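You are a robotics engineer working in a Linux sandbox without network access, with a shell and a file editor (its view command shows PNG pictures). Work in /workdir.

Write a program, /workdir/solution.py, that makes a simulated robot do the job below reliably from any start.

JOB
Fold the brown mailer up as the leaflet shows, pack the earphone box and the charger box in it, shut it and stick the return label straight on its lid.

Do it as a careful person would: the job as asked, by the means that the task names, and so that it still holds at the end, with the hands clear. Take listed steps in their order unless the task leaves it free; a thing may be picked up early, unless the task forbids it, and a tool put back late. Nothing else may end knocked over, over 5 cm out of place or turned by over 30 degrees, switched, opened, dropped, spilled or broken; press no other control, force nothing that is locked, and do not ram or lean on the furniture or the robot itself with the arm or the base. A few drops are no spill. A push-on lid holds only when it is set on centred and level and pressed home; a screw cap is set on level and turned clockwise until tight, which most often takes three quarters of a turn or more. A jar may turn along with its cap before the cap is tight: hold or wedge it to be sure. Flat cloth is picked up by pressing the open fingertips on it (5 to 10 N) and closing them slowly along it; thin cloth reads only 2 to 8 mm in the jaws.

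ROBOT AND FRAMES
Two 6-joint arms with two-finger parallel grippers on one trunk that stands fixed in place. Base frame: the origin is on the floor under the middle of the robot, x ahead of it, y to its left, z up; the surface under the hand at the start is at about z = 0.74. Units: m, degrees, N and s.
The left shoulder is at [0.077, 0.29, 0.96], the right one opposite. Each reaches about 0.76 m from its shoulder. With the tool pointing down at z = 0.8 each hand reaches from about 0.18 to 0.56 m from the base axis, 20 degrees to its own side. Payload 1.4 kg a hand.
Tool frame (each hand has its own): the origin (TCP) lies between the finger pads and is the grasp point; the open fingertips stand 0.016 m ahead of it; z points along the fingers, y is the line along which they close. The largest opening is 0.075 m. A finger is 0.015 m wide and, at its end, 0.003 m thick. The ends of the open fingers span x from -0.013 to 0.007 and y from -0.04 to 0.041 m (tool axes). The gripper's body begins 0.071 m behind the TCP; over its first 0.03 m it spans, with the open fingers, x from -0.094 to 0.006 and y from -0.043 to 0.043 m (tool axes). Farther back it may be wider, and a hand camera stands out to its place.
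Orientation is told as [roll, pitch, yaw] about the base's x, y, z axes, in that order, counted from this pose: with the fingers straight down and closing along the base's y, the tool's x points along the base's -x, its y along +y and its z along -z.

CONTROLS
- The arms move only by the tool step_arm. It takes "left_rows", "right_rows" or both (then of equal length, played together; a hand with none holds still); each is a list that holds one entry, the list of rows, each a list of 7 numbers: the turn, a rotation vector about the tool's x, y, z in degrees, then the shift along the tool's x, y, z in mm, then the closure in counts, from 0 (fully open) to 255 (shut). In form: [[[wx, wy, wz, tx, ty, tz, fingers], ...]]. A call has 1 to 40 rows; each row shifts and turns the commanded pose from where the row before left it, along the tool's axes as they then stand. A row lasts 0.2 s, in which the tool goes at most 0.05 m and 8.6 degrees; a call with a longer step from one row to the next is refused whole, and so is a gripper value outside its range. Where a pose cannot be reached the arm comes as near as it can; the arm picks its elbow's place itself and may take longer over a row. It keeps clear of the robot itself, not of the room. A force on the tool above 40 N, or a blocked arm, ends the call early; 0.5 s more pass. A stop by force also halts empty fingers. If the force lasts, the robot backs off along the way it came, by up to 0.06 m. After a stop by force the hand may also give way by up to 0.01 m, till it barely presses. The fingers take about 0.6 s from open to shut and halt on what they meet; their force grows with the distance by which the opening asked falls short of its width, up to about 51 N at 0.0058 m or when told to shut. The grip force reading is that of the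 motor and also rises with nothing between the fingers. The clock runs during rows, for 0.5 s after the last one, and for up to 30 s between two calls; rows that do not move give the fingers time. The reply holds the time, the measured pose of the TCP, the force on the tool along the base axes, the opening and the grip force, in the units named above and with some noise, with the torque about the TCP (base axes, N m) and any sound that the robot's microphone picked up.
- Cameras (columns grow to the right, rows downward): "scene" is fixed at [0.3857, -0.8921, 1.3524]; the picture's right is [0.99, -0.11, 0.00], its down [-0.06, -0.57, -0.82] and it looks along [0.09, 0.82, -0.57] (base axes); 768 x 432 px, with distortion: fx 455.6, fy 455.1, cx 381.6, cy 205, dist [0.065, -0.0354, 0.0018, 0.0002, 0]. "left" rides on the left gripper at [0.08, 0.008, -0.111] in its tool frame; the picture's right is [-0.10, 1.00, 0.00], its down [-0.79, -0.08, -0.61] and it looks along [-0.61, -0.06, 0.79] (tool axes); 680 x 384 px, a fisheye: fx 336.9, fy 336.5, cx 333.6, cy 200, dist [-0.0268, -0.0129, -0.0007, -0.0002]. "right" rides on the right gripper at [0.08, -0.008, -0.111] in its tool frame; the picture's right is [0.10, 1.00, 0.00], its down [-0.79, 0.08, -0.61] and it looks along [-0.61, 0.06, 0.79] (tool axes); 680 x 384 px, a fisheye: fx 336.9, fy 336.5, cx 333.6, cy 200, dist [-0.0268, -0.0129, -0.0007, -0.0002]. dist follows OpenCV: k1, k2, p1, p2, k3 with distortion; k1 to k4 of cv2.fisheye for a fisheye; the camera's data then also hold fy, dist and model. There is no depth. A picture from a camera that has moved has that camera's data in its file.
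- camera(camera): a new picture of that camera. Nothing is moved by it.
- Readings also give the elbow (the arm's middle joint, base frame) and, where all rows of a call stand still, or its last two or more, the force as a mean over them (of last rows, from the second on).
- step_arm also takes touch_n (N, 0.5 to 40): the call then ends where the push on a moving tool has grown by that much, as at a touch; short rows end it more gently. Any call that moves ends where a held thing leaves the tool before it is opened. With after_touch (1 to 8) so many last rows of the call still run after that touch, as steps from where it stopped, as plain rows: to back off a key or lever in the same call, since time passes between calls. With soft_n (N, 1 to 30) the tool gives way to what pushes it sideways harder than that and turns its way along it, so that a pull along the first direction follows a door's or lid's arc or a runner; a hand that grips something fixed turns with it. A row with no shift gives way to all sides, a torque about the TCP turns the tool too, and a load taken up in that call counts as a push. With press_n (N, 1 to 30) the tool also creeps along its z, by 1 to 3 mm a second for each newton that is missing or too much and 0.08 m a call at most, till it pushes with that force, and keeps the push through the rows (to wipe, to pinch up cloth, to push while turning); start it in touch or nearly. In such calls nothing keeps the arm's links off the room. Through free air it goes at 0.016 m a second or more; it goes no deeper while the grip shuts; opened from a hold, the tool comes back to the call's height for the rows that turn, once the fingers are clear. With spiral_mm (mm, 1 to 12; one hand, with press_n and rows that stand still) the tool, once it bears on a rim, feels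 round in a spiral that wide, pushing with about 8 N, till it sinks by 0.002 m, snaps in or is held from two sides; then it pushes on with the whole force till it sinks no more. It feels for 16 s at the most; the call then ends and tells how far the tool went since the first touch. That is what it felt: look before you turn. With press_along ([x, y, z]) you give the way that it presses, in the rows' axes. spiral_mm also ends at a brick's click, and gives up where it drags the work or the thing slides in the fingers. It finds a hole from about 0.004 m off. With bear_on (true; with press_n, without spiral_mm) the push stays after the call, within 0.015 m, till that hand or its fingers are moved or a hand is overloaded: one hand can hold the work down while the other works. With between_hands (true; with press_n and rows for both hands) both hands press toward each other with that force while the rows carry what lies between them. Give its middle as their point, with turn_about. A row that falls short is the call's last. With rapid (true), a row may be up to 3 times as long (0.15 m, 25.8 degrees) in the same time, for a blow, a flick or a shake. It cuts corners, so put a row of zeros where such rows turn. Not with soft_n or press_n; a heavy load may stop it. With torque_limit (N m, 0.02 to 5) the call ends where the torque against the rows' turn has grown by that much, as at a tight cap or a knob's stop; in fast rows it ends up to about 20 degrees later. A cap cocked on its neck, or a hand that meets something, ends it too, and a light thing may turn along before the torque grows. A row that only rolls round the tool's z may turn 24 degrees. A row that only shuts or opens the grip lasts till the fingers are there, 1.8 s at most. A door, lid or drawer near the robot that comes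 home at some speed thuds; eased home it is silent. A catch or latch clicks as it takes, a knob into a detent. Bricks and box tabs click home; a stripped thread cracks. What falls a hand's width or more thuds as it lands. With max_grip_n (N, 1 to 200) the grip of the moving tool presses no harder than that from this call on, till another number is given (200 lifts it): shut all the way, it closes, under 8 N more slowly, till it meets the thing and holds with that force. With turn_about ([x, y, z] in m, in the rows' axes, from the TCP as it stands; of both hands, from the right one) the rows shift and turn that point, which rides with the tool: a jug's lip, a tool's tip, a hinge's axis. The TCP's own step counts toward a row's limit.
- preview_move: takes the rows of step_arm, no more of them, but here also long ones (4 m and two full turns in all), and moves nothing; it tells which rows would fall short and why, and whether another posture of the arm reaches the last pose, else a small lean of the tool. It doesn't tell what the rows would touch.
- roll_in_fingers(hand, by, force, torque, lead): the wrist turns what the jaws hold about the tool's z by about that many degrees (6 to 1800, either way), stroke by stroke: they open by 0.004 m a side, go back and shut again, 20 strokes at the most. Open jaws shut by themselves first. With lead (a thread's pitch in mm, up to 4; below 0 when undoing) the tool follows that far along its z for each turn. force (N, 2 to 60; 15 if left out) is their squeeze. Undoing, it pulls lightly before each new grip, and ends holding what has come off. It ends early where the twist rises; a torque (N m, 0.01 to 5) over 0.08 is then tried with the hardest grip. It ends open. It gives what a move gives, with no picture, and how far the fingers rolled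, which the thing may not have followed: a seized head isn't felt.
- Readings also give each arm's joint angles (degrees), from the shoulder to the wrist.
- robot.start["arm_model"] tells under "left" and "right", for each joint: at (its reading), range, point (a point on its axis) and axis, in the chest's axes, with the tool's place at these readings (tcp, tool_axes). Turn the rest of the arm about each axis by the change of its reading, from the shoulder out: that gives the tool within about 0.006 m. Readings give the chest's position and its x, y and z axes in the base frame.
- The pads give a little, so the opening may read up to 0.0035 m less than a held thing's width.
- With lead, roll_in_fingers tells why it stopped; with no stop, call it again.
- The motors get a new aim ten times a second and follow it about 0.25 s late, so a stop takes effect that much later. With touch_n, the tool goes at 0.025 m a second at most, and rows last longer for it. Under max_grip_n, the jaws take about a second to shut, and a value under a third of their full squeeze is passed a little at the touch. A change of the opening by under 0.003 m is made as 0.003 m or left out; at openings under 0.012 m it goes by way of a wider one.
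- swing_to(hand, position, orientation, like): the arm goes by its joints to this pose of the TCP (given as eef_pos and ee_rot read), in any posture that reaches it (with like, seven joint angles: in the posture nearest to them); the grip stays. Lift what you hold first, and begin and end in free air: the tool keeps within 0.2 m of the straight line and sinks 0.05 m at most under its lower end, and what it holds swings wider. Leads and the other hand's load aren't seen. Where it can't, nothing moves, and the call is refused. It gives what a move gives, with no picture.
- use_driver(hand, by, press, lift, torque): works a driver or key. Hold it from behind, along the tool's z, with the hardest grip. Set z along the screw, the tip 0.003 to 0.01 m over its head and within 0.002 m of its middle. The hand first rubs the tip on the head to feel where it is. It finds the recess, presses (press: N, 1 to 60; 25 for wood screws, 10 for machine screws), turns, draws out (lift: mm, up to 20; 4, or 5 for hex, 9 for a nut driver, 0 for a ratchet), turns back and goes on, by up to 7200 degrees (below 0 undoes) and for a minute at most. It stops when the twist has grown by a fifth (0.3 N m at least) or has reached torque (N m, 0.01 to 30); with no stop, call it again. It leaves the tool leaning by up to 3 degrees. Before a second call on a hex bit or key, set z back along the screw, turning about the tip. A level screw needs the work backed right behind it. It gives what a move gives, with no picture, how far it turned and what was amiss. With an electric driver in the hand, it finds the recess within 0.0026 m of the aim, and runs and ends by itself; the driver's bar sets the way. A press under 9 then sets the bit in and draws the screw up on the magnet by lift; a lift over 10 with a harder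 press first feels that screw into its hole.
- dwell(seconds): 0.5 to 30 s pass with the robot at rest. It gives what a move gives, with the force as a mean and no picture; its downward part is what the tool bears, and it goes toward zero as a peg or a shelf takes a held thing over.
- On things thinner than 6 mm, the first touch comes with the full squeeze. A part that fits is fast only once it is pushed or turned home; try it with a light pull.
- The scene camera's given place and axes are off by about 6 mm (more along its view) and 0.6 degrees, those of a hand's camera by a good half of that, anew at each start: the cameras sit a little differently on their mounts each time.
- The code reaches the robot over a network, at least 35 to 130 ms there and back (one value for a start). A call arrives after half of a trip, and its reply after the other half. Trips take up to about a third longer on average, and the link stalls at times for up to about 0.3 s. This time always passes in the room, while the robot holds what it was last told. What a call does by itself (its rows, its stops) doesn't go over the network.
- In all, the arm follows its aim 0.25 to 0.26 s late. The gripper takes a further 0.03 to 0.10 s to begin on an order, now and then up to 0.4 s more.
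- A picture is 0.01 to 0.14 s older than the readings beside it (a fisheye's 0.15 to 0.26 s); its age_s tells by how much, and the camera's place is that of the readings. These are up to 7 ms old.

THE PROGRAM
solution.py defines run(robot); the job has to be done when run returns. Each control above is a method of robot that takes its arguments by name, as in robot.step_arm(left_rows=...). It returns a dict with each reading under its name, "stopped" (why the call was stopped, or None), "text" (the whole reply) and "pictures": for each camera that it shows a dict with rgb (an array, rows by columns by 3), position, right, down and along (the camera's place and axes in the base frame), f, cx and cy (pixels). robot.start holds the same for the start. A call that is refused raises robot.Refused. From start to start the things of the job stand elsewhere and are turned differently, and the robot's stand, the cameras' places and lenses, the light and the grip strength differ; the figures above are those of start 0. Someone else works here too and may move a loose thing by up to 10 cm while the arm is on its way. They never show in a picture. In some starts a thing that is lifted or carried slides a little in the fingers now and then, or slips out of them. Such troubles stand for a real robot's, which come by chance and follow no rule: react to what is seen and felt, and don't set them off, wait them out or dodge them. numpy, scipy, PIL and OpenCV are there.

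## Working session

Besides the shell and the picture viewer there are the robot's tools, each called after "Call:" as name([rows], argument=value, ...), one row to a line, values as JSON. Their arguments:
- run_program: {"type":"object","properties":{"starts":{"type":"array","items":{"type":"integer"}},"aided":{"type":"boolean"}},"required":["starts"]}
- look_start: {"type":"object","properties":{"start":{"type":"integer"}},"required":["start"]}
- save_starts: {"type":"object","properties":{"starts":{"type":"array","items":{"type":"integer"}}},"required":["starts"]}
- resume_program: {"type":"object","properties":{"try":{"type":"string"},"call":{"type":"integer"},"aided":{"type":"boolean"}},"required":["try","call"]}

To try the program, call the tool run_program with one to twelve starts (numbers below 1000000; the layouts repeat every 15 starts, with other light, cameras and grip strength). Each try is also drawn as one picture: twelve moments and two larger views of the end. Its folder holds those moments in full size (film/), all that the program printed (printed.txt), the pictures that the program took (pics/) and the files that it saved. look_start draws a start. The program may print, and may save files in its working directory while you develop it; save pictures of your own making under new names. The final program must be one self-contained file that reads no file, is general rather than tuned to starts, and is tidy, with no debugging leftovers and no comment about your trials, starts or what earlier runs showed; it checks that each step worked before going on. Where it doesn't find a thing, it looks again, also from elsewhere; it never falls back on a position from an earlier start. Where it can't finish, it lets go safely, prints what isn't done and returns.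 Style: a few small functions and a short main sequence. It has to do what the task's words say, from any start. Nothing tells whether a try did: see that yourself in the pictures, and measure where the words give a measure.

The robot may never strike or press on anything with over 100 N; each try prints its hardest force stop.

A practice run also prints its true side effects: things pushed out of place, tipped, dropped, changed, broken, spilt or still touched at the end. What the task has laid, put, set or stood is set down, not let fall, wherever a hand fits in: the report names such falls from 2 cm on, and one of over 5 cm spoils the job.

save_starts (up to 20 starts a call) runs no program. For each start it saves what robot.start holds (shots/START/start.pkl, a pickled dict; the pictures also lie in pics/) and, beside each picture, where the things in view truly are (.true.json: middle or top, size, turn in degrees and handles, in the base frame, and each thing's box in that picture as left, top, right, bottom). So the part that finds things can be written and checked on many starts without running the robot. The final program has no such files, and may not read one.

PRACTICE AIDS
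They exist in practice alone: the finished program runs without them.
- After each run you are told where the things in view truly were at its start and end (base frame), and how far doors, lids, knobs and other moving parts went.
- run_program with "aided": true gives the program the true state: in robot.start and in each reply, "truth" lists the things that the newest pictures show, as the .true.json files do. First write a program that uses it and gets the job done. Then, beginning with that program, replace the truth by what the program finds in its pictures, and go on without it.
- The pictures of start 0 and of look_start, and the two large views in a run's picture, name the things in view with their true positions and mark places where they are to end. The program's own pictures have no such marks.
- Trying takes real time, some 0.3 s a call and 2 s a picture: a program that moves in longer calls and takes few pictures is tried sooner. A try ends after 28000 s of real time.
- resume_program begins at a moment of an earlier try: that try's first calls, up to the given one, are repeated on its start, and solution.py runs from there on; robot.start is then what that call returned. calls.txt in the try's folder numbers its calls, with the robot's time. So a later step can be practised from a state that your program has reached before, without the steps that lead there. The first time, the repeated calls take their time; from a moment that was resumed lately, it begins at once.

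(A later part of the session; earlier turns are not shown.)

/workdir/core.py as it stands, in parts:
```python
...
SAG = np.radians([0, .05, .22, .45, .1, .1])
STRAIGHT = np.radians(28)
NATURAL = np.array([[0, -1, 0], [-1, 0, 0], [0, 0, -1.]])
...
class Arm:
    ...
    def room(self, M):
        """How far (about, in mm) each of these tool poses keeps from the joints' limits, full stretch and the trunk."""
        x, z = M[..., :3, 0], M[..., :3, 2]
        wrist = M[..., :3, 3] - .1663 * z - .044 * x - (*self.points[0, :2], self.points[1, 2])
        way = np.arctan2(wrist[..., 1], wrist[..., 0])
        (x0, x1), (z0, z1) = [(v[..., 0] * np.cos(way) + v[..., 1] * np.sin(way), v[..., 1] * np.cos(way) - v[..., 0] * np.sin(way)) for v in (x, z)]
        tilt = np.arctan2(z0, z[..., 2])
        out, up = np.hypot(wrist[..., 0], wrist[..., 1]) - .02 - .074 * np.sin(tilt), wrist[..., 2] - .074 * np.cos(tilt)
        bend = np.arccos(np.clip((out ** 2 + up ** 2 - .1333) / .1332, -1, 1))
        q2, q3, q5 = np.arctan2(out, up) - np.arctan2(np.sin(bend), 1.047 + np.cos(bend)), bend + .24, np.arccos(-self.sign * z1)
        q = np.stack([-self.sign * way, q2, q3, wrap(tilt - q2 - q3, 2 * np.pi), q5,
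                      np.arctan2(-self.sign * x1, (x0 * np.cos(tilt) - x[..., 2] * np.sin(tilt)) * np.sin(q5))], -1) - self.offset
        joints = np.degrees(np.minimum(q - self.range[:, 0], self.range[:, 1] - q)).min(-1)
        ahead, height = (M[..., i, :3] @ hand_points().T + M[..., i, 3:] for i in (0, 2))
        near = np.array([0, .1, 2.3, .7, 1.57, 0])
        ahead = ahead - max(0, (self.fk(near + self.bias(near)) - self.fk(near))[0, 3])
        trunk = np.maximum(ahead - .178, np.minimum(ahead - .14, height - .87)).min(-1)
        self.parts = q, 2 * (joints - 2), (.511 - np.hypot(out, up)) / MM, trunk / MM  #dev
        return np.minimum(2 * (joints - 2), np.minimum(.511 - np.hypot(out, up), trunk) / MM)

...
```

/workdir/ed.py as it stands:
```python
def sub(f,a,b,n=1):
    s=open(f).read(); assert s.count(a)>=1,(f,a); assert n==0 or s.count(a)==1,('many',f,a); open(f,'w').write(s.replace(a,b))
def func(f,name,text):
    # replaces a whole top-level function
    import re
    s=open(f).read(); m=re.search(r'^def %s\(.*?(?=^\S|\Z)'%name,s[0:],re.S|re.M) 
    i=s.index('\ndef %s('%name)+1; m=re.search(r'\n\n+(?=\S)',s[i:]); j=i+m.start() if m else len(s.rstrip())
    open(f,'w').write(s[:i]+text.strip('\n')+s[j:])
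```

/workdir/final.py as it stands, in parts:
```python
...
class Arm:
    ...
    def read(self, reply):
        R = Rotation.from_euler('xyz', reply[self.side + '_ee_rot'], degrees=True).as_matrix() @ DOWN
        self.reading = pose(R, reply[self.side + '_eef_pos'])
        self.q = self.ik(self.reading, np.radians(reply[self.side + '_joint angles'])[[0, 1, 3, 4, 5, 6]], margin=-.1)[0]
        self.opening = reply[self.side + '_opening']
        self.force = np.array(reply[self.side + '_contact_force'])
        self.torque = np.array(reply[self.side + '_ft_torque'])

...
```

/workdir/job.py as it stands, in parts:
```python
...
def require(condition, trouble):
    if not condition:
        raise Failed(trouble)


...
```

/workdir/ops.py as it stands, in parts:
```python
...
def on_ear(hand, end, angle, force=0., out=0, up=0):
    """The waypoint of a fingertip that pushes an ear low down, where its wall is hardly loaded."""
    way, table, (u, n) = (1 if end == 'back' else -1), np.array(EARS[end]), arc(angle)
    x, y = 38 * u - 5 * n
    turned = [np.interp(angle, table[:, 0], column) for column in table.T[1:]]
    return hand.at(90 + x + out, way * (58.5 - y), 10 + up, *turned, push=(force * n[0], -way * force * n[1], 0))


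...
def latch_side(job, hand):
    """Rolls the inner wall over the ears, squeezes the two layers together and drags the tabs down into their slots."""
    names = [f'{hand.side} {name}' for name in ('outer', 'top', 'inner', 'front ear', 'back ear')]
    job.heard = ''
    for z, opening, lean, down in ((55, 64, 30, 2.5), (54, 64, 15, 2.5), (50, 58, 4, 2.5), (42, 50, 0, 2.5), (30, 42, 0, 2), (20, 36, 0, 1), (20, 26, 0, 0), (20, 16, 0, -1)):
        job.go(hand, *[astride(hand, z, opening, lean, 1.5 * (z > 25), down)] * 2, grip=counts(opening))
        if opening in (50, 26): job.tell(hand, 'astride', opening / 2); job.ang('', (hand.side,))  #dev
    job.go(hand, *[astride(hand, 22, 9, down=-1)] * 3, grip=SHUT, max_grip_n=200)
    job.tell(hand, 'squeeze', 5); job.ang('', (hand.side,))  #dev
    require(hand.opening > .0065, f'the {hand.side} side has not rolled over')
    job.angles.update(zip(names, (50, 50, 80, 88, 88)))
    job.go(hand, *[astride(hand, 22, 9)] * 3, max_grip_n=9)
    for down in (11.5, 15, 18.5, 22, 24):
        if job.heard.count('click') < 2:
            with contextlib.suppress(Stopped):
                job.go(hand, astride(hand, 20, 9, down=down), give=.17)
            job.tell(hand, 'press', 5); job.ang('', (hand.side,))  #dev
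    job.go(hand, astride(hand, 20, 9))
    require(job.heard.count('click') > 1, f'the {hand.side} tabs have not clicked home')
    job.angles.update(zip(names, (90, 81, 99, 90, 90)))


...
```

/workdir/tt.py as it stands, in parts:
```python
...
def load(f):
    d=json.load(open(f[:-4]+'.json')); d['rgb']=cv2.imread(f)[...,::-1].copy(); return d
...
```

View /workdir/pics/a.png

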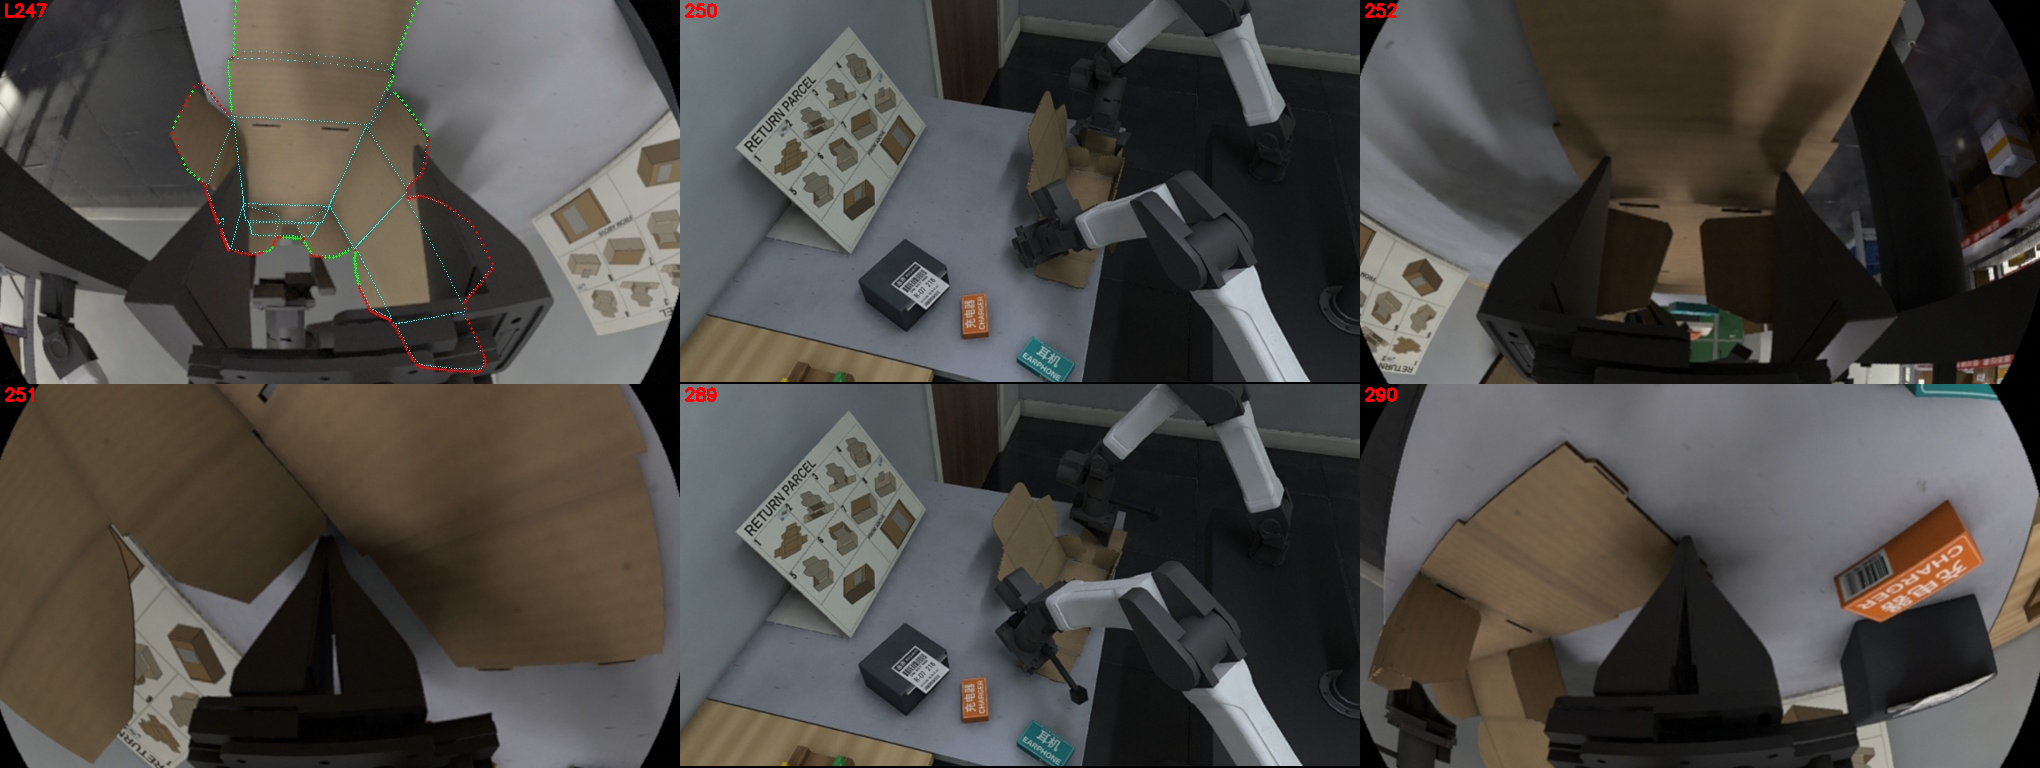

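```bash
cd /workdir && sed -n 1,149p plan.py
```

```text
from job import *

# ---------------------------------------------------------------- getting to know the table
SIGHTS = [(70, -20, 170, 0, 20, 10), (150, 0, 110, 0, 0, 35), (130, 130, 120, 0, 25, 30), (110, 60, 110, 90, 0, 0), (10, -10, 110, -20, 25, 0),
          (90, 40, 170, 90, 60, 0), (130, 20, 110, 0, 10, -20), (50, -30, 110, 90, 20, 25), (120, 0, 130, 45, 10, 0),
          (90, -30, 110, -35, 30, 25), (130, 0, 120, 70, 40, 0), (40, 0, 120, 20, 35, 20), (180, -20, 110, -10, 5, 0)]
OVERVIEWS = [('right', 250, 400, 210, 0, 15), ('right', 330, 380, 220, 90, 10), ('left', 300, 380, 230, 90, 10), ('left', 120, 400, 200, 0, 15),
             ('left', 0, 460, 190, -25, 30), ('left', 200, 480, 190, 0, 25), ('left', 120, 290, 230, 0, 0), ('left', 220, 300, 180, 60, 0)]
EDGES = {'near': (180, (.08, .33), [0]), 'left': (90, (.2, .55), [0]), 'right': (-90, (.22, .55), [0]), 'leaflet': (0, (.1, .45), range(-21, 22, 3))}
SURE = {'earphone box': .6, 'charger box': .55, 'label': .48}


def fit_arms(job, sightings):
    """Fits the arms' joint offsets, their cameras' mounts and the blank's place to the sightings."""
    mounts = [pose(p=hand.shift) @ hand.given_mount for hand in job.hands]

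    def miss(x):
        box, out = nudge(job.box, (x[24], x[25], 0, 0, 0, x[26])), []
        for hand, q, seen in sightings:
            i = job.hands.index(hand)
            E = inv(box @ seen) @ hand.fk(q + x[12 * i:12 * i + 6]) @ nudge(mounts[i], x[12 * i + 6:12 * i + 12])
            out += [*(apply(E, (0, 0, .15)) - (0, 0, .15)) / MM, *np.degrees(turn_of(E)) * 3]
        return np.r_[out, x / np.r_[([.04] * 6 + [.0005] * 3 + [.005] * 3) * 2, .01, .01, .02]]

    fit = least_squares(miss, np.r_[job.left.offset, FREE, job.right.offset, np.zeros(9)], loss='soft_l1', f_scale=2, x_scale=.01, ftol=1e-3)
    for i, hand in enumerate(job.hands):
        hand.offset, hand.mount = fit.x[12 * i:12 * i + 6], nudge(mounts[i], fit.x[12 * i + 6:12 * i + 12])
    job.place(nudge(job.box, (fit.x[24], fit.x[25], 0, 0, 0, fit.x[26])))
    return np.abs(fit.fun[:-27].reshape(-1, 6)).max(1)


def calibrate(job):
    """Finds the flat blank, and learns from many views of it where the hands and their cameras truly are."""
    found = [find_mailer(job.picture('scene'), {})]
    job.move({hand: [hand.home()] for hand in job.hands}, **FAST)
    for name in ('scene', 'right', 'left'):
        if max(score for score, _ in found) < .7:
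            found.append(find_mailer(job.picture(name), {}))
    score, box = max(found, key=lambda f: f[0])
    require(score > .3, 'the blank is not to be seen')
    job.place(box)
    sightings, (x, y, _) = [], apply(box, (0, .05, 0))
    for hand, span in ((job.right, (-.24, -.1)), (job.left, (-.1, -.04))):
        pictures, middle = [], on_table(np.clip(x - .05, .37, .41), np.clip(y, *span), -90)
        for waypoint in [w for w in (hand.at(*sight, box=middle) for sight in SIGHTS) if hand.room(w[0]) > 0][:9]:
            job.go(hand, waypoint, **FAST)
            picture, first = job.view(hand), not any(h is hand for h, *_ in sightings)
            blank = find_mailer(picture, {}, job.box)[1] if first else job.box
            seen, _, _, count, share = track(picture, inv(blank) @ picture['pose'], {}, {}, (20, 4), (1, 1), (40, 30, 30, 20, 12, 8, 5, 4, 4))
            pictures.append(picture)
            if count > 80 and share > .5:
                sightings.append((hand, hand.q + hand.bias(hand.q) - hand.offset, seen))
                if first:
                    fit_arms(job, sightings)
        hand.shift = mount_shift(pictures, hand)
        job.go(hand, hand.home(), **FAST)
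        job.note('sights', hand.side, len(pictures), sum(h is hand for h, *_ in sightings), hand.shift / MM)  #dev
        require(sum(h is hand for h, *_ in sightings) >= 4, 'the blank was seen too seldom')
    misses = fit_arms(job, sightings)
    job.note('calibrated', misses, job.box[:2, 3] / MM, heading(job.box), job.where(), *(np.degrees(h.offset) for h in job.hands))  #dev
    require(np.sort(misses)[-2] < 7, 'the views of the blank disagree')


def survey(job):
    """Finds the small boxes, the label, the leaflet's foot and the table's edges."""
    pictures, best, site = [], {}, job.site
    for side, *view in OVERVIEWS:
        hand = getattr(job, side)
        job.move({h: [hand.at(*view, box=on_table(0, 0, -90)) if h is hand else h.home()] for h in job.hands}, **FAST)
        pictures.append(job.view(hand))
        if side == 'left':
            for name in SURE:
                best[name] = max(best.get(name, (0, None)), find(pictures[-1], name), key=lambda f: f[0])
        if len(pictures) >= 4 and all(best[name][0] > SURE[name] + .1 for name in SURE):
            break
    job.go(hand, hand.home(), **FAST)
    for name, (score, place) in best.items():
        require(score > SURE[name], f'the {name} is not to be seen')
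        site.things[name] = place
    pictures.append(job.picture('scene'))
    for name, (outward, span, turns) in EDGES.items():
        edge = find_edge(pictures[:-1], outward, span, turns)
        edge = find_edge(pictures, outward, span, turns) if edge is None else edge
        site.edges[name] = on_table(.47, -.1, outward) @ pose(p=(np.mean(span), 0, 0)) if edge is None else edge
        job.note(name, '%.2f' % find_edge.top, site.edges[name][:2, 3] / MM, heading(site.edges[name]))  #dev
    job.note('things', [(n, '%.2f' % s, p[:2, 3] / MM, round(heading(p))) for n, (s, p) in best.items()])  #dev


# ---------------------------------------------------------------- choosing where to work

def lack(margins, wanted):
    """The cost of keeping less than the wanted margin, by the smallest along the last axis."""
    return np.maximum(wanted - margins.min(-1), 0) ** 2


def spread(poses, points):
    """The points, carried by each of the poses."""
    return points @ poses[..., :3, :3].swapaxes(-1, -2) + poses[..., None, :3, 3]


def swept(work):
    """The points, in the mailer's frame, through which the hands pass low down in this work."""
    points = []
    for hand, waypoints in work:
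        poses = [inv(hand.box) @ M for M, _ in waypoints]
        points += [apply(blend(A, B, t), hand_points()) for A, B in zip(poses, poses[1:] + poses[-1:]) for t in (0, .5)]
    points = np.concatenate(points)
    return points[np.unique(np.floor(points / .02), axis=0, return_index=True)[1]]


def best_pose(job, work, outline, bearing, liked, boxes=()):
    """The pose of the mailer that suits this work best; and by how much (mm) its present pose falls short of that."""
    def local(hand, M, push):
        M, B = liked @ inv(hand.box) @ M, (liked @ inv(hand.box))[:3, :3]
        return inv(liked) @ (hand.bent(M, np.r_[B @ push[:3], B @ push[3:]]) if push.any() else M)

    tools = [(hand, np.array([local(hand, *waypoint) for waypoint in waypoints])) for hand, waypoints in work]
    points = swept(work)
    points = points[(points[:, 2] < .15) & (np.hypot(*points[:, :2].T) > .06)]

    def cost(poses):
        room = np.concatenate([hand.room(poses[:, None] @ M) for hand, M in tools], 1)
        clear, support = job.site.clearance(spread(poses, points), boxes), job.site.support(spread(poses, bearing))
        free = job.site.clearance(spread(poses, outline), boxes)
        best_pose.parts = room, clear.min(1), support.min(1), free.min(1)  #dev
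        return lack(room, 14) + 2 * lack(clear, 18) + 6 * lack(free, 8) + 2 * lack(support, 14)

    options = []
    for yaw in range(-135, -59, 5):
        poses = np.array([on_table(x, y, yaw) for x in np.arange(.32, .47, .01) for y in np.arange(-.32, .03, .02)])
        costs = cost(poses) + (((poses - liked)[:, :2, 3] / .02) ** 2).sum(1) + ((yaw - heading(liked)) / 5) ** 2
        options.append((costs.min(), poses[costs.argmin()]))
    best = min(options, key=lambda option: option[0])[1]
    present, least = np.sqrt(cost(np.array([job.box, best])))
    job.note('best pose', best[:2, 3] / MM, round(heading(best)), 'cost %.0f now %.0f' % (least, present), 'room %.0f @%d clear %.0f support %.0f free %.0f' % (best_pose.parts[0][1].min(), best_pose.parts[0][1].argmin(), *(p[1] for p in best_pose.parts[1:])))  #dev
    return best, present - least


def slide_path(job, target):
    """Poses that take the flat blank to the target, clear of the feeder and the leaflet and without tipping off the table."""
    middle = np.array([0, .05, 0])
    start, end, turning = apply(job.box, middle), apply(target, middle), wrap(heading(target) - heading(job.box))
    options = []
    for turning in {turning, turning - 360 * np.sign(turning) * (abs(turning) > 150)}:
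        for bulge in [(x, y, 0) for x in np.arange(-.12, .13, .02) for y in np.arange(-.16, .09, .02)]:
            t = np.linspace(0, 1, 25)
            places = start + np.outer(t, end - start) + np.outer(np.sin(np.pi * t), bulge)
            path = np.array([pose(rz(heading(job.box) + turning * k), p) @ pose(p=-middle) for k, p in zip(t, places)])
            points = spread(path, RIM[::6])
```

```bash
cd /workdir && sed -n 215,383p plan.py; grep -E '^(40[5-9]|42[8-9]|43[0-2]) ' runs/084_start306/trace.txt | cut -c1-220; head -12 runs/084_start306/log.txt | cut -c1-250
```

```text
def on_box(hand, place, grasp, z, down=0, x=0, y=0):
    """The waypoint of a grip on a small box's long sides; the grasp is the tool's yaw and pitch."""
    yaw, pitch = grasp
    back = 26 if grasp == PACKING else 14 * np.cos(np.radians(yaw))
    return hand.at(x, y - back, z + .22 * max(0, -pitch), yaw, pitch, push=(0, 0, -down), box=place)


def others(job, name):
    return [other for other in BOXES if other != name and other not in job.done]


def hand_cost(job, name, tools, points, wanted=8, mailer=None):
    """How badly each row of the left hand's poses suits its reach and the things about, with the mailer among them once it stands."""
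    mailer, points = job.box if job.angles else mailer, spread(tools, points).reshape(len(tools), -1, 3)
    clear = job.site.clearance(points, others(job, name))
    if mailer is not None:
        clear = np.min([clear, *(outside(mailer, points, *block) for block in STANDING)], 0)
    return 2 * lack(job.left.room(tools), 8) + 3 * lack(clear, wanted)


def grasp_cost(job, name, places, grasp, mailer=None):
    """How badly this grasp suits a small box at each of these places."""
    tools = places[:, None] @ np.array([on_box(job.left, np.eye(4), grasp, z)[0] for z in (3, 55, 110)])
    stopped = sum((np.abs(tools - M) < (.35, .35, .35, .07)).all((2, 3)).any(1) for M in job.stops)
    return hand_cost(job, name, tools, hand_points(BOXES[name][0] + 16), 8, mailer) + 150 * stopped


def travel(job, *waypoints, name=None, **options):
    """Takes the left hand to the first waypoint by the way that keeps best clear of all things, and then along the others."""
    hand, points, ways = job.left, hand_points(75), []
    if job.carried:
        name, place, grasp = job.carried
        points = np.r_[points, apply(inv(on_box(hand, place, grasp, 3)[0]) @ place, rectangle(*BOXES[name][:2]) * MM)]
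    start, end = hand.goal, waypoints[0][0]
    for height in (95, 130, 170, 215):
        first, last = [raised((M, FREE), max(0, height - hand.tip(0, M)[2]))[0] for M in (start, end)]
        for aside in [(x, y, 0) for x in (0, -.06, -.12, .06) for y in (0, .07, .14)]:
            middle = pose(p=aside) @ blend(first, last, .5)
            for way in ([start, first, M, last, end] for M in (middle, hand.over(middle[:3, 3], hand.tip(0, middle)[2])[0])):
                tools = np.array([blend(A, B, t) for A, B in zip(way, way[1:]) for t in (.2, .4, .6, .8, 1)])
                length = sum(np.linalg.norm((B - A)[:3] * (.1, .1, .1, 1)) for A, B in zip(way, way[1:]))
                ways.append((hand_cost(job, name, tools[:, None], points, 22).mean() + length / MM / 40, way[1:-1]))
    cost, way = min(ways, key=lambda option: option[0])
    job.note('travel cost %.0f (plain %.0f)' % (cost, ways[0][0]), *(hand.tip(0, M).round() for M in (start, way[1], end)))  #dev
    job.go(hand, *[(M, FREE) for M in way], *waypoints, **{**FAST, **options})


def place_cost(job, name, places, avoid):
    """How badly each of these places suits a small box that is to keep clear of these points."""
    rim = spread(places, np.array([(x, y, 0) for x in (-.5, 0, .5) for y in (-.5, -.17, .17, .5)]) * BOXES[name] * MM)
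    gaps = cKDTree(np.r_[avoid, apply(job.box, job.outline())][:, :2]).query(rim[..., :2])[0] / MM
    return lack(gaps, 30) + 10 * (lack(gaps, 15) + lack(job.site.clearance(rim + (0, 0, .015), others(job, name)), 12) + lack(job.site.support(rim), 10))


def find_again(job, hand, name):
    """Finds a small box or the label near where it was, from where the hand is; tells how far (mm) it has moved."""
    was = job.site.things[name]
    score, place = find(job.view(hand), name, (was[:2, 3] - .18, was[:2, 3] + .18))
    job.note('find', name, '%.2f' % score, place[:2, 3] / MM, round(heading(place)), job.whereis(name))  #dev
    if score < SURE[name]:
        return None
    if abs(wrap(heading(place) - heading(was))) > 90:
        place = place @ pose(rz(180))
    job.site.things[name] = place
    return np.linalg.norm(apply(place, rectangle(.05, .08)) - apply(was, rectangle(.05, .08)), axis=1).max() / MM


def search(job, name):
    """Looks for a small box or the label all over the table."""
    hand = job.left
    for _, *view in OVERVIEWS[2:]:
        waypoint = hand.at(*view, box=on_table(0, 0, -90))
        if hand_cost(job, name, waypoint[0][None, None], hand_points(75), 20)[0] < HARD:
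            travel(job, waypoint, grip=OPEN)
            score, place = find(job.view(hand), name)
            if score > SURE[name] + .08:
                job.site.things[name] = place
                return
    raise Failed(f'the {name} is not to be seen')


def take_box(job, hand, name, grasp):
    """Picks a small box up; False if it is not where it was thought to be or is not held."""
    things, width = job.site.things, BOXES[name][0]
    travel(job, *[on_box(hand, things[name], grasp, z) for z in (110, 45)], name=name, grip=OPEN)
    for _ in range(3):
        moved = find_again(job, hand, name)
        if moved is None:
            search(job, name)
        if moved is None or moved > 30 or moved > 8 and grasp_cost(job, name, things[name][None], grasp)[0] > 1.5 * HARD:
            return False
        if moved < 5 and hand.tip()[2] < 36:
            break
        job.go(hand, on_box(hand, things[name], grasp, 30))
    job.go(hand, *[on_box(hand, things[name], grasp, z) for z in (28, 28, 8, 3, 3)], grip=counts(width + 16), speed=15)
    job.go(hand, *[hand.stay()] * 3, grip=SHUT, max_grip_n=25)
    job.tell(hand, 'gripped')  #dev
    if abs(hand.opening / MM - width) < 5:
        job.carried = name, things[name], grasp
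        return True
    job.go(hand, hand.stay(), raised(hand.stay(), 100), grip=OPEN)
    return False


def set_down(job, hand, name, at, floor=0):
    """Lowers a small box by the waypoints at(z, down), lets it go and rises."""
    job.go(hand, *[at(floor + z, down) for z, down in ((22, 0), (9, 0), (3, 1), (3, 3))], speed=18)
    held, job.carried = abs(hand.opening / MM - BOXES[name][0]) < 6, None
    job.tell(hand, 'set down')  #dev
    job.go(hand, *[at(floor + 3, 0)] * 2, grip=counts(BOXES[name][0] + 7), max_grip_n=200)
    job.go(hand, at(floor + 28, 0), at(110, 0), speed=18)
    return held


def drag(job, name):
    """Drags a small box by a fingertip on its top to where it can be gripped."""
    def at(place, grasp, z, push=(0, 0, 0)):
        return hand.at(0, grasp[2], BOXES[name][2] + z, *grasp[:2], box=place)[0], np.r_[push, 0, 0, 0]

    def touch_cost(places, grasp):
        return hand_cost(job, name, places[:, None] @ np.array([at(np.eye(4), grasp, z)[0] for z in (0, 45, 90)]), hand_points(0), 12)

    hand, things = job.left, job.site.things
    grasp = min([(yaw, pitch, y) for yaw in range(0, 360, 30) for pitch in (0, 20, 38) for y in (0, -22, 22)],
                key=lambda grasp: touch_cost(things[name][None], grasp)[0] + abs(grasp[2]))
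    shifts = np.array([pose(p=(x, y, 0)) for x in np.arange(-.12, .13, .02) for y in np.arange(-.12, .13, .02)])
    places, halfway = shifts @ things[name], (shifts + np.eye(4)) / 2 @ things[name]
    cost = np.min([grasp_cost(job, name, places, other) for other in GRASPS], 0) + np.linalg.norm(shifts[:, :2, 3], axis=1) / MM
    cost += sum(share * (place_cost(job, name, P, np.zeros((0, 3))) + touch_cost(P, grasp)) for share, P in ((1, places), (.25, halfway)))
    shift = shifts[cost.argmin()]
    job.note('drag', name, grasp, shift[:2, 3] / MM, 'cost %.0f %.0f' % (touch_cost(things[name][None], grasp)[0] ** .5, cost.min() ** .5))  #dev
    travel(job, at(things[name], grasp, 90), at(things[name], grasp, 60), name=name, grip=OPEN, max_grip_n=200)
    if (find_again(job, hand, name) or 0) < 25:
        start, end, down = things[name], shift @ things[name], np.array([0, 0, -1.])
        job.go(hand, *[at(start, grasp, z, f * down) for z, f in ((60, 0), (40, 0), (22, 0), (10, 0), (0, 1), (0, 5))], grip=SHUT, speed=18)
        job.go(hand, at(end, grasp, 0, 2.5 * unit(shift[:3, 3] + 1e-9) + 5 * down), at(end, grasp, 0, 5 * down), at(end, grasp, 0), speed=12)
        things[name] = end
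        job.go(hand, at(end, grasp, 30))
        job.go(hand, at(end, grasp, 80), grip=OPEN)
        find_again(job, hand, name)


def park(job, name, avoid, mailer=None):
    """Sets a small box down clear of these points, where the left hand can take it up for packing."""
    hand, things = job.left, job.site.things
    for _ in range(5):
        taking = {grasp: grasp_cost(job, name, things[name][None], grasp)[0] for grasp in GRASPS}
        if min(taking.values()) > HARD:
            drag(job, name)
            continue
        places = np.array([on_table(x, y, yaw) for x in np.arange(.22, .62, .02) for y in np.arange(-.1, .36, .02) for yaw in range(-170, -9, 20)])
        cost = place_cost(job, name, places, avoid) + np.linalg.norm((places - things[name])[:, :3, 3], axis=1) / MM / 10
        places, cost = places[np.argsort(cost)[:400]], np.sort(cost)[:400]
        packing = np.min([grasp_cost(job, name, places @ pose(rz(yaw)), PACKING, mailer) for yaw in (0, 180)], 0)
        cost += packing if job.angles else np.minimum(packing, 400)
        places, cost = np.r_[places, places @ pose(rz(180))], np.r_[cost, cost]
        cost += 1e4 * (places[:, :2, 0] @ things[name][:2, 0] < -.3)
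        totals = {grasp: cost + grasp_cost(job, name, places, grasp) + taking[grasp] + abs(grasp[1] - 12) / 5 for grasp in GRASPS if taking[grasp] <= HARD}
        grasp = min(totals, key=lambda grasp: totals[grasp].min())
        target = places[totals[grasp].argmin()]
        job.note('park', name, grasp, target[:2, 3] / MM, round(heading(target)), 'cost %.0f' % totals[grasp].min() ** .5)  #dev
        if take_box(job, hand, name, grasp):
            job.go(hand, on_box(hand, things[name], grasp, 15))
            travel(job, on_box(hand, target, grasp, 95), speed=30)
            things[name] = target
            if set_down(job, hand, name, lambda z, down: on_box(hand, target, grasp, z, down)):
                return
            search(job, name)
    raise Failed(f'the {name} could not be moved')
405 607.7 step move l tip [ 281.2 -142.    31.9] goal [ 278.9 -140.7   30.3] F [-0.7  0.8  0. ] op 74.8 q [  5.   3. 151.  31.  62. -99.]
406 608.5 step move l tip [ 281.2 -142.1   31.9] goal [ 278.9 -140.7   30.3] F [ 0.5 -0.2  0.9] op 74.8 q [  5.   3. 151.  31.  62. -99.]
408 610.2 step move l tip [ 281.1 -142.3   15.9] goal [ 278.9 -141.3    3.1] F [-0.8 -1.   0.4] op 65.8 q [  5.   6. 153.  26.  62. -99.]
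409 611.0 step move l tip [ 280.7 -145.2   11.3] goal [ 278.9 -141.3    3.1] F [-0.1  0.7  1.5] op 65.8 q [  5.   8. 153.  25.  63. -99.]
428 636.1 step move l tip [ 276.1 -143.9   20.6] goal [ 276.9 -141.1    3.1] F [ 1.2 -0.2  0.4] op 65.8 q [  6.   5. 153.  26.  62. -97.]
429 637.1 step move l tip [ 279.3 -145.8    4.3] goal [ 276.9 -141.1    3.1] F [-0.9 -0.3  0. ] op 65.8 q [  6.   9. 154.  22.  63. -97.]
430 637.9 step move l tip [ 279.3 -145.9    4.3] goal [ 276.9 -141.1    3.1] F [-0.2  0.   1. ] op 65.8 q [  6.   9. 154.  22.  63. -97.]
431 639.2 step move l tip [ 278.6 -145.6    2.1] goal [ 276.9 -141.1    3.1] F [0.4 1.2 1. ] op 49.6 q [  6.  10. 154.  21.  63. -97.]
432 640.2 step move l tip [ 278.6 -143.1    2. ] goal [ 276.9 -141.1    3.1] F [0.1 0.2 4.5] op 49.3 q [  6.  10. 154.  20.  63. -97.]
  30 sights right 9 9 [ 2.4 -1.2  0.6]
  59 sights left 9 9 [ 1.2 -1.8 -0.3]
  59 calibrated [0.8 0.6 1.1 0.5 1.9 1.7 1.5 1.7 2.4 1.7 1.4 1.5 1.7 2.1 1.6 0.8 2.  0.7] [505.6 -96.9] 95.67736982214133 true [508. -89.] 97.0 [ 1.7 -0.5 -0.8 -1.3  2.7  2.5] [-1.4 -0.9 -0.1  0.4 -1.3 -3.2]
== DONE find the blank (cpu 6) resume at 59 t 74.8
  74 near 0.54 [ 194. -100.] 180.0
  74 left 0.76 [470. 305.] 90.0
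  74 right 0.41 [ 470. -417.] -90.0
  74 leaflet 0.82 [ 691. -100.] 0.0
  74 things [('earphone box', '0.83', array([270., 117.]), -161), ('charger box', '0.84', array([338., 244.]), -50), ('label', '0.74', array([545., 178.]), -70)]
== DONE find the other things (cpu 2) resume at 73 t 93.5
  74 best pose [ 370. -220.] -90 cost 6 now 351 room 8 @7 clear 57 support 47 free 26
  74 best pose [ 390. -140.] -95 cost 0 now 463 room 16 @16 clear 27 support 132 free 66
```

```bash
cd /workdir && cat > /tmp/b.py <<'E'
import glob,re
for d in sorted(glob.glob('runs/0[78]*')):
    try: L=open(d+'/log.txt').read(); T=open(d+'/trace.txt').read().split('\n')
    except: continue
    for m in re.finditer(r'NOTE (\d+) \S+ \[.(\w+) hand out of reach.*?\(row \d+: (.*?)\)',L):
        t=[l for l in T if l.startswith(m[1]+' ') and ' %s tip'%m[2][0] in l]
        print(d[5:],m[1],m[2][0],m[3][:75], t[0].split(' q ')[1] if t else '')
E
python3 /tmp/b.py | tail -70; python3 - <<'E'
import pickle,glob,numpy as np
s=pickle.load(open(glob.glob('/workdir/shots/*/start.pkl')[0],'rb'))
print(s['arm_model']['left']['range'])
E
```

```text
081_start221 317 r the arm would meet the robot's body; short by 0.005 m and 2.0 degrees [-47.  14. 136.  20.  40. -21.]
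081_start221 319 r the arm would meet the robot's body; short by 0.024 m and 6.0 degrees [-47.  14. 136.  20.  40. -21.]
081_start221 320 r the arm would meet the robot's body; short by 0.042 m and 1.0 degrees [-47.  14. 136.  20.  40. -21.]
081_start221 321 r the arm would meet the robot's body; short by 0.033 m and 2.0 degrees [-47.  14. 136.  20.  40. -21.]
081_start221 323 r the arm would meet the robot's body; short by 0.035 m and 2.0 degrees [-47.  14. 136.  20.  41. -21.]
081_start221 324 r the arm would meet the robot's body; short by 0.037 m and 1.0 degrees [-47.  14. 136.  20.  41. -21.]
081_start221 326 r the arm would meet the robot's body; short by 0.044 m and 1.0 degrees [-47.  14. 136.  20.  41. -21.]
081_start221 339 r the arm would meet the robot's body; short by 0.008 m and 2.0 degrees [ 18.  15. 151. -16. 105.  22.]
081_start221 341 r the arm would meet the robot's body; short by 0.025 m and 5.0 degrees [ 18.  15. 151. -16. 105.  22.]
081_start221 343 r the arm would meet the robot's body; short by 0.025 m and 5.0 degrees [ 18.  15. 151. -16. 105.  22.]
081_start221 345 r the arm would meet the robot's body; short by 0.031 m and 6.0 degrees [ 18.  15. 151. -15. 105.  22.]
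081_start221 347 r the arm would meet the robot's body; short by 0.034 m and 7.0 degrees [ 18.  15. 151. -15. 105.  22.]
081_start221 349 r the arm would meet the robot's body; short by 0.022 m and 5.0 degrees [ 18.  15. 151. -15. 105.  22.]
081_start221 375 r the arm would meet the robot's body; short by 0.014 m and 0.0 degrees [-33.  18. 153. -13.  29.   6.]
081_start221 376 r the arm would meet the robot's body; short by 0.037 m and 1.0 degrees [-33.  18. 153. -14.  29.   6.]
081_start221 390 r the arm would meet the robot's body; short by 0.008 m and 2.0 degrees [ 21.  10. 155. -15. 105.  20.]
081_start221 392 r the arm would meet the robot's body; short by 0.024 m and 4.0 degrees [ 21.  10. 155. -15. 105.  20.]
081_start221 394 r the arm would meet the robot's body; short by 0.032 m and 6.0 degrees [ 21.  10. 155. -15. 105.  20.]
081_start221 396 r the arm would meet the robot's body; short by 0.041 m and 8.0 degrees [ 21.  10. 155. -15. 105.  20.]
081_start221 398 r the arm would meet the robot's body; short by 0.03 m and 6.0 degrees [ 21.  10. 155. -15. 105.  20.]
081_start221 400 r the arm would meet the robot's body; short by 0.036 m and 7.0 degrees [ 21.  10. 155. -15. 105.  20.]
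082_start234 81 l the arm would meet the robot's body; short by 0.01 m and 0.0 degrees [  -1.   10.  154.   26.   50. -103.]
082_start234 82 l the arm would meet the robot's body; short by 0.008 m and 1.0 degrees [  -1.   12.  155.   23.   49. -103.]
082_start234 83 l the arm would meet the robot's body; short by 0.009 m and 0.0 degrees [  -1.   12.  155.   23.   49. -103.]
082_start234 84 l the arm would meet the robot's body; short by 0.008 m and 1.0 degrees [  -1.   12.  155.   22.   49. -103.]
082_start247 340 r the arm would meet the robot's body; short by 0.007 m and 1.0 degrees [ 12.  13. 150. -19. 101.  18.]
083_start300 357 r the arm would meet the robot's body; short by 0.005 m and 1.0 degrees [  9.  13. 150. -19.  99.  18.]
083_start304 413 l the arm would meet the robot's body; short by 0.004 m and 1.0 degrees [ 53.  40. 107.   6. 110.  35.]
084_start306 408 l the arm would meet the robot's body; short by 0.005 m and 0.0 degrees [  5.   6. 153.  26.  62. -99.]
084_start306 409 l the arm would meet the robot's body; short by 0.017 m and 2.0 degrees [  5.   8. 153.  25.  63. -99.]
084_start306 428 l the arm would meet the robot's body; short by 0.004 m and 0.0 degrees [  6.   5. 153.  26.  62. -97.]
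084_start306 429 l the arm would meet the robot's body; short by 0.006 m and 1.0 degrees [  6.   9. 154.  22.  63. -97.]
084_start306 430 l the arm would meet the robot's body; short by 0.009 m and 2.0 degrees [  6.   9. 154.  22.  63. -97.]
084_start306 431 l the arm would meet the robot's body; short by 0.003 m and 1.0 degrees [  6.  10. 154.  21.  63. -97.]
084_start319 284 r the arm would meet the robot's body; short by 0.018 m and 4.0 degrees [ 15.  16. 145. -17. 102.  19.]
084_start319 286 r the arm would meet the robot's body; short by 0.022 m and 4.0 degrees [ 15.  16. 145. -17. 102.  19.]
084_start319 357 r the arm would meet the robot's body; short by 0.015 m and 3.0 degrees [ 16.  17. 145. -17. 103.  19.]
084_start319 359 r the arm would meet the robot's body; short by 0.026 m and 5.0 degrees [ 16.  17. 145. -17. 103.  19.]
[[-148.0, 173.0], [-88.0, 118.0], [0.0, 0.0], [2.0, 175.0], [-88.0, 88.0], [2.0, 178.0], [-118.0, 118.0]]
```

```bash
cd /workdir && cat > /tmp/e.py <<'E'
from ed import *
sub('ops.py',"way * (58.5 - y), 10 + up, *turned","way * (58.5 - y), np.interp(angle, [20, 60], [14, 10]) + up, *turned")
sub('ops.py',"""    job.heard = ''
    for z, opening""","""    job.heard, stood = '', job.angles.get(names[0], 0) > 84
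    for z, opening""")
sub('ops.py',"require(job.heard.count('click') > 1, f","require(stood or job.heard.count('click') > 1, f")
sub('core.py',"""        joints = np.degrees(np.minimum(q - self.range[:, 0], self.range[:, 1] - q)).min(-1)
""","""        joints = np.degrees(np.minimum(np.minimum(q - self.range[:, 0], self.range[:, 1] - q).min(-1), FOLDED - q[..., 2]))
""")
sub('core.py',"STRAIGHT = np.radians(28)","STRAIGHT, FOLDED = np.radians([28, 156.5])")
E
PYTHONPATH=. python3 /tmp/e.py; cat mocks.sh; nproc; for n in 0 2 3 4 5 6 9 12; do grep -h 'best pose\|park' /tmp/mock/log$n.txt | cut -c1-110 > /tmp/old$n.txt; done; time sh mocks.sh "0 2 3 4" "5 6 9 12"; for n in 0 2 3 4 5 6 9 12; do echo L$n; grep -h 'best pose\|park' /tmp/mock/log$n.txt | cut -c1-110 | diff - /tmp/old$n.txt; done
```

```text
sed 's#/tmp/mock#/tmp/mock2#g' mock.py > mock2.py
timeout 570 python3 mock.py $1 > /tmp/m1.txt 2>&1 &
timeout 570 python3 mock2.py $2 > /tmp/m2.txt 2>&1; wait; cp /tmp/mock2/log[0-9]*.txt /tmp/mock/; rm /tmp/mock2/log*; cat /tmp/m1.txt /tmp/m2.txt | cut -c1-330
2
0 t 648 calls 504 real 53 fold_wall/r/room-3 fold_ears/r/room-5 hold/r/room-2
2 t 652 calls 504 real 50 set_down/l/site-2 fold_wall/r/room-5 fold_ears/r/room-4 hold/r/room-1 take_box/l/site-2
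3 t 641 calls 501 real 45 fold_ears/r/room-8
4 t 632 calls 491 real 45 fold_ears/r/room-6
5 t 656 calls 510 real 52 slide/l/room-6 pry/r/room-7 fold_ears/r/room-7 lead_flap/r/room-24 take_label/r/room-5
gave up: shut the lid the lid does not stay shut
6 t 587 calls 466 real 47 fold_wall/r/room-1 fold_ears/r/room-6 hold/r/room-3
gave up: pack the earphone box the earphone box could not be moved
9 t 495 calls 353 real 40 pry/r/room-12 grip_wall/r/room-7 fold_wall/r/room-4 travel/l/room-11 drag/l/room-7 retreat/l/room-8
12 t 621 calls 485 real 46 pry/r/room0 fold_wall/r/site-2 fold_wall/r/room-6 fold_ears/r/room-14 hold/r/room-12 fold_ears/l/room-16 come_beside/l/room-9
L0
1,2c1,2
<   72 best pose [ 380. -220.] -85 cost 21 now 336 room -7 @33 clear 40 support 68 free 37
<   72 best pose [ 410. -140.] -95 cost 2 now 218 room 12 @14 clear 55 support 98 free 58
---
>   72 best pose [ 360. -200.] -90 cost 7 now 336 room 7 @33 clear 32 support 56 free 60
>   72 best pose [ 400. -160.] -100 cost 0 now 218 room 19 @16 clear 37 support 80 free 61
4,10c4,10
<   72 park earphone box (180, 12) [340. 160.] 30 cost 8
<   85 park charger box (0, 25) [480. 160.] -150 cost 9
<   197 best pose [ 410. -240.] -90 cost 14 now 20 room -0 @15 clear 28 support 106 free 121
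<   228 best pose [ 410. -140.] -95 cost 2 now 64 room 12 @14 clear 18 support 98 free 28
<   255 best pose [ 400. -120.] -95 cost 0 now 3 room 24 @2 clear 19 support 88 free 13
<   280 best pose [ 420. -140.] -95 cost 0 now 1 room 17 @5 clear 132 support 108 free 114
<   303 best pose [380. -60.] -100 cost 0 now 70 room 24 @10 clear 31 support 60 free 66
---
>   72 park earphone box (0, 12) [340. 180.] -90 cost 5
>   85 park charger box (0, 25) [480. 160.] -130 cost 8
>   197 best pose [ 390. -220.] -95 cost 0 now 6 room 14 @15 clear 20 support 78 free 117
>   228 best pose [ 400. -160.] -100 cost 0 now 35 room 19 @16 clear 21 support 80 free 56
>   255 best pose [ 400. -160.] -100 cost 0 now 0 room 22 @2 clear 21 support 80 free 56
>   280 best pose [ 400. -160.] -100 cost 0 now 0 room 20 @7 clear 158 support 80 free 141
>   303 best pose [380. -60.] -100 cost 0 now 56 room 24 @10 clear 31 support 60 free 86
L2
1,2c1,3
<   72 best pose [ 390. -280.] -95 cost 21 now 422 room -7 @9 clear 31 support 39 free 84
<   72 best pose [ 400. -100.] -90 cost 1 now 353 room 13 @14 clear 47 support 57 free 13
---
>   72 best pose [ 380. -260.] -95 cost 13 now 422 room 1 @20 clear 18 support 29 free 94
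>   72 best pose [ 380. -260.] -95 cost 13 now 422 room 1 @2 clear 18 support 29 free 112
>   72 best pose [ 390. -140.] -95 cost 0 now 353 room 16 @16 clear 27 support 39 free 13
4,10c5,9
<   72 park earphone box (0, 25) [460. 200.] -70 cost 26
<   85 park charger box (0, 12) [320. 180.] -170 cost 27
<   197 best pose [ 410. -280.] -95 cost 15 now 20 room -1 @10 clear 19 support 53 free 113
<   228 best pose [ 390. -160.] -95 cost 9 now 65 room 5 @14 clear 17 support 39 free 21
<   255 best pose [ 390. -140.] -95 cost 0 now 11 room 17 @2 clear 19 support 39 free 13
<   280 best pose [ 400. -140.] -90 cost 0 now 12 room 17 @5 clear 107 support 57 free 89
<   303 best pose [370. -20.] -95 cost 0 now 107 room 18 @10 clear 20 support 19 free 28
---
>   72 park earphone box (0, 25) [440. 200.] -110 cost 14
>   85 park charger box (0, 12) [340. 180.] -10 cost 17
>   196 best pose [ 380. -260.] -95 cost 13 now 13 room 1 @2 clear 18 support 29 free 111
>   227 best pose [ 390. -160.] -95 cost 7 now 52 room 7 @2 clear 16 support 39 free 21
>   302 best pose [370. -20.] -95 cost 0 now 77 room 18 @10 clear 20 support 19 free 28
L3
1,2c1,3
<   72 best pose [ 390. -280.] -95 cost 21 now 341 room -7 @9 clear 21 support 32 free 18
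<   72 best pose [ 410. -140.] -95 cost 2 now 245 room 12 @14 clear 41 support 101 free 13
---
>   72 best pose [ 390. -260.] -100 cost 18 now 341 room -3 @28 clear 15 support 51 free 16
>   72 best pose [370.   0.] -90 cost 0 now 341 room 23 @14 clear 19 support 69 free 55
>   72 best pose [ 400. -140.] -100 cost 0 now 245 room 18 @16 clear 30 support 83 free 12
4,10c5,9
<   72 park earphone box (0, 12) [340. 200.] -30 cost 3
<   85 park charger box (0, 38) [480. 180.] -130 cost 4
<   194 best pose [ 410. -280.] -95 cost 15 now 24 room -1 @10 clear 22 support 32 free 79
<   225 best pose [ 410. -140.] -95 cost 2 now 58 room 12 @14 clear 25 support 101 free 13
<   252 best pose [ 400. -140.] -95 cost 0 now 2 room 15 @2 clear 24 support 91 free 19
<   277 best pose [ 420. -140.] -95 cost 0 now 2 room 16 @5 clear 59 support 111 free 49
<   300 best pose [380. -40.] -100 cost 0 now 74 room 23 @10 clear 27 support 63 free 29
---
>   72 park earphone box (0, 25) [600. 200.] -110 cost 6
>   85 park charger box (0, 38) [500. 220.] -90 cost 32
>   190 best pose [ 400. -280.] -95 cost 15 now 23 room -1 @2 clear 20 support 32 free 84
>   221 best pose [ 400. -140.] -100 cost 0 now 49 room 18 @16 clear 30 support 83 free 12
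>   296 best pose [380. -40.] -100 cost 0 now 51 room 23 @10 clear 27 support 63 free 29
L4
1,2c1,2
<   72 best pose [ 390. -200.] -85 cost 24 now 48 room -10 @9 clear 135 support 22 free 114
<   72 best pose [ 430. -160.] -100 cost 0 now 30 room 14 @14 clear 105 support 59 free 190
---
>   72 best pose [ 370. -200.] -90 cost 9 now 48 room 5 @7 clear 163 support 15 free 138
>   72 best pose [ 400. -160.] -100 cost 0 now 0 room 18 @16 clear 131 support 29 free 209
4,9c4,9
<   162 best pose [ 460. -120.] -90 cost 7 now 22 room 8 @15 clear 16 support 105 free 53
<   193 best pose [ 430. -160.] -100 cost 0 now 59 room 14 @14 clear 50 support 59 free 92
<   220 best pose [ 430. -160.] -100 cost 0 now 0 room 16 @2 clear 50 support 59 free 92
<   245 best pose [ 430. -160.] -100 cost 0 now 0 room 14 @5 clear 207 support 59 free 206
<   268 best pose [390. -60.] -100 cost 0 now 64 room 20 @10 clear 74 support 19 free 145
<   303 park charger box (180, 0) [520. 180.] -10 cost 2
---
>   165 best pose [ 390. -180.] -90 cost 0 now 5 room 15 @15 clear 65 support 35 free 145
>   196 best pose [ 400. -160.] -100 cost 0 now 39 room 19 @16 clear 71 support 29 free 106
>   223 best pose [ 400. -160.] -100 cost 0 now 0 room 22 @2 clear 71 support 29 free 106
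>   248 best pose [ 400. -160.] -100 cost 0 now 0 room 20 @7 clear 221 support 29 free 215
>   271 best pose [390. -60.] -100 cost 0 now 53 room 20 @10 clear 74 support 19 free 145
>   306 park charger box (180, 0) [520. 180.] -10 cost 2
L5
1,2c1,2
<   72 best pose [ 420. -220.] -95 cost 33 now 457 room -14 @9 clear 32 support 3 free 138
<   72 best pose [ 450. -180.] -105 cost 0 now 414 room 15 @14 clear 32 support 18 free 68
---
>   72 best pose [ 420. -220.] -95 cost 33 now 457 room -14 @9 clear 31 support 3 free 138
>   72 best pose [ 450. -180.] -105 cost 0 now 414 room 21 @2 clear 32 support 18 free 68
6,7c6,7
<   203 best pose [ 430. -160.] -85 cost 13 now 27 room 1 @20 clear 26 support 13 free 46
<   234 best pose [ 450. -180.] -105 cost 0 now 54 room 15 @14 clear 24 support 18 free 67
---
>   203 best pose [ 420. -200.] -90 cost 5 now 14 room 16 @20 clear 32 support 11 free 88
>   234 best pose [ 450. -180.] -105 cost 0 now 54 room 21 @2 clear 24 support 18 free 67
9c9
<   286 best pose [ 450. -180.] -105 cost 0 now 0 room 15 @5 clear 165 support 18 free 147
---
>   286 best pose [ 450. -180.] -105 cost 0 now 0 room 50 @1 clear 165 support 18 free 147
L6
1,9c1,6
<   72 best pose [ 380. -220.] -85 cost 22 now 347 room -8 @33 clear 43 support 53 free 22
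<   72 best pose [ 400. -100.] -90 cost 1 now 461 room 13 @4 clear 43 support 138 free 58
<   72 best pose [360. -40.] -95 cost 0 now 381 room 22 @18 clear 21 support 90 free 121
<   72 park earphone box (0, 25) [440. 260.] -90 cost 6
<   202 best pose [ 450. -160.] -90 cost 11 now 22 room 3 @15 clear 16 support 116 free 64
<   233 best pose [ 400. -100.] -90 cost 1 now 62 room 13 @4 clear 22 support 138 free 59
<   260 best pose [ 400. -100.] -95 cost 0 now 2 room 28 @4 clear 18 support 130 free 43
<   285 best pose [ 410. -100.] -90 cost 0 now 1 room 18 @5 clear 131 support 148 free 107
<   308 best pose [360. -40.] -95 cost 0 now 66 room 22 @18 clear 21 support 90 free 95
---
>   72 best pose [ 370. -180.] -90 cost 10 now 345 room 4 @33 clear 26 support 96 free 36
>   72 best pose [ 390. -160.] -90 cost 0 now 487 room 19 @13 clear 60 support 128 free 122
>   72 best pose [360. -20.] -90 cost 0 now 381 room 17 @10 clear 17 support 98 free 138
>   72 park earphone box (0, 12) [440. 220.] -110 cost 4
>   231 best pose [ 390. -160.] -90 cost 0 now 18 room 19 @13 clear 34 support 128 free 116
>   302 best pose [360. -20.] -90 cost 0 now 114 room 17 @10 clear 17 support 98 free 106
L9
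1,2c1,3
<   72 best pose [ 330. -260.] -90 cost 33 now 98 room -19 @34 clear 38 support 55 free 6
<   72 best pose [ 400. -100.] -90 cost 0 now 95 room 14 @14 clear 37 support 159 free 15
---
>   72 best pose [ 330. -200.] -90 cost 31 now 101 room -16 @22 clear 19 support 89 free 6
>   72 best pose [ 390. -220.] -95 cost 0 now 82 room 14 @15 clear 20 support 141 free 102
>   72 best pose [ 380. -120.] -90 cost 2 now 95 room 12 @2 clear 50 support 139 free 39
4,10c5,8
<   72 park charger box (180, -15) [300. 200.] 10 cost 11
<   178 best pose [ 400. -220.] -85 cost 13 now 36 room 1 @15 clear 18 support 92 free 106
<   226 best pose [ 400. -100.] -90 cost 0 now 73 room 14 @14 clear 23 support 159 free 16
<   253 best pose [ 400. -100.] -90 cost 0 now 0 room 15 @4 clear 23 support 159 free 16
<   278 best pose [ 400. -100.] -90 cost 0 now 0 room 14 @5 clear 102 support 159 free 82
<   301 best pose [350. -40.] -95 cost 0 now 72 room 20 @3 clear 20 support 101 free 64
< !! FAILED 345 the earphone box could not be moved ['pack:395', 'park:383']
---
>   72 park charger box (0, 38) [420. 220.] -110 cost 4
>   174 best pose [ 390. -220.] -95 cost 0 now 35 room 14 @15 clear 20 support 92 free 101
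>   222 best pose [ 380. -120.] -90 cost 2 now 34 room 12 @2 clear 28 support 139 free 39
>   297 best pose [350. -40.] -95 cost 0 now 71 room 20 @3 clear 20 support 101 free 64
L12
1,2c1,2
<   72 best pose [ 350. -240.] -85 cost 28 now 62 room -12 @20 clear 25 support 66 free 4
<   72 best pose [ 430. -240.] -110 cost 8 now 57 room 9 @14 clear 14 support 112 free 96
---
>   72 best pose [ 350. -260.] -90 cost 25 now 62 room -11 @20 clear 26 support 49 free 8
>   72 best pose [ 430. -240.] -110 cost 8 now 57 room 10 @10 clear 14 support 112 free 96
4,9c4,7
<   159 best pose [ 410. -280.] -95 cost 15 now 28 room -1 @10 clear 28 support 26 free 65
<   190 best pose [ 430. -240.] -110 cost 8 now 73 room 9 @14 clear 14 support 112 free 97
<   223 best pose [ 410. -240.] -110 cost 1 now 7 room 13 @2 clear 20 support 112 free 87
<   248 best pose [ 430. -240.] -105 cost 0 now 5 room 20 @5 clear 126 support 115 free 143
<   271 best pose [ 380. -120.] -110 cost 9 now 96 room 8 @14 clear 13 support 95 free 22
<   276 park earphone box (0, 0) [300.  40.] 170 cost 3
---
>   158 best pose [ 400. -280.] -95 cost 14 now 26 room -0 @2 clear 27 support 26 free 61
>   189 best pose [ 430. -240.] -110 cost 8 now 68 room 10 @10 clear 14 support 112 free 97
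>   264 best pose [ 380. -120.] -110 cost 9 now 98 room 8 @14 clear 13 support 95 free 22
>   269 park earphone box (0, 0) [300.  40.] 170 cost 3
real	3m14.945s
user	6m7.447s
sys	0m7.300s
```

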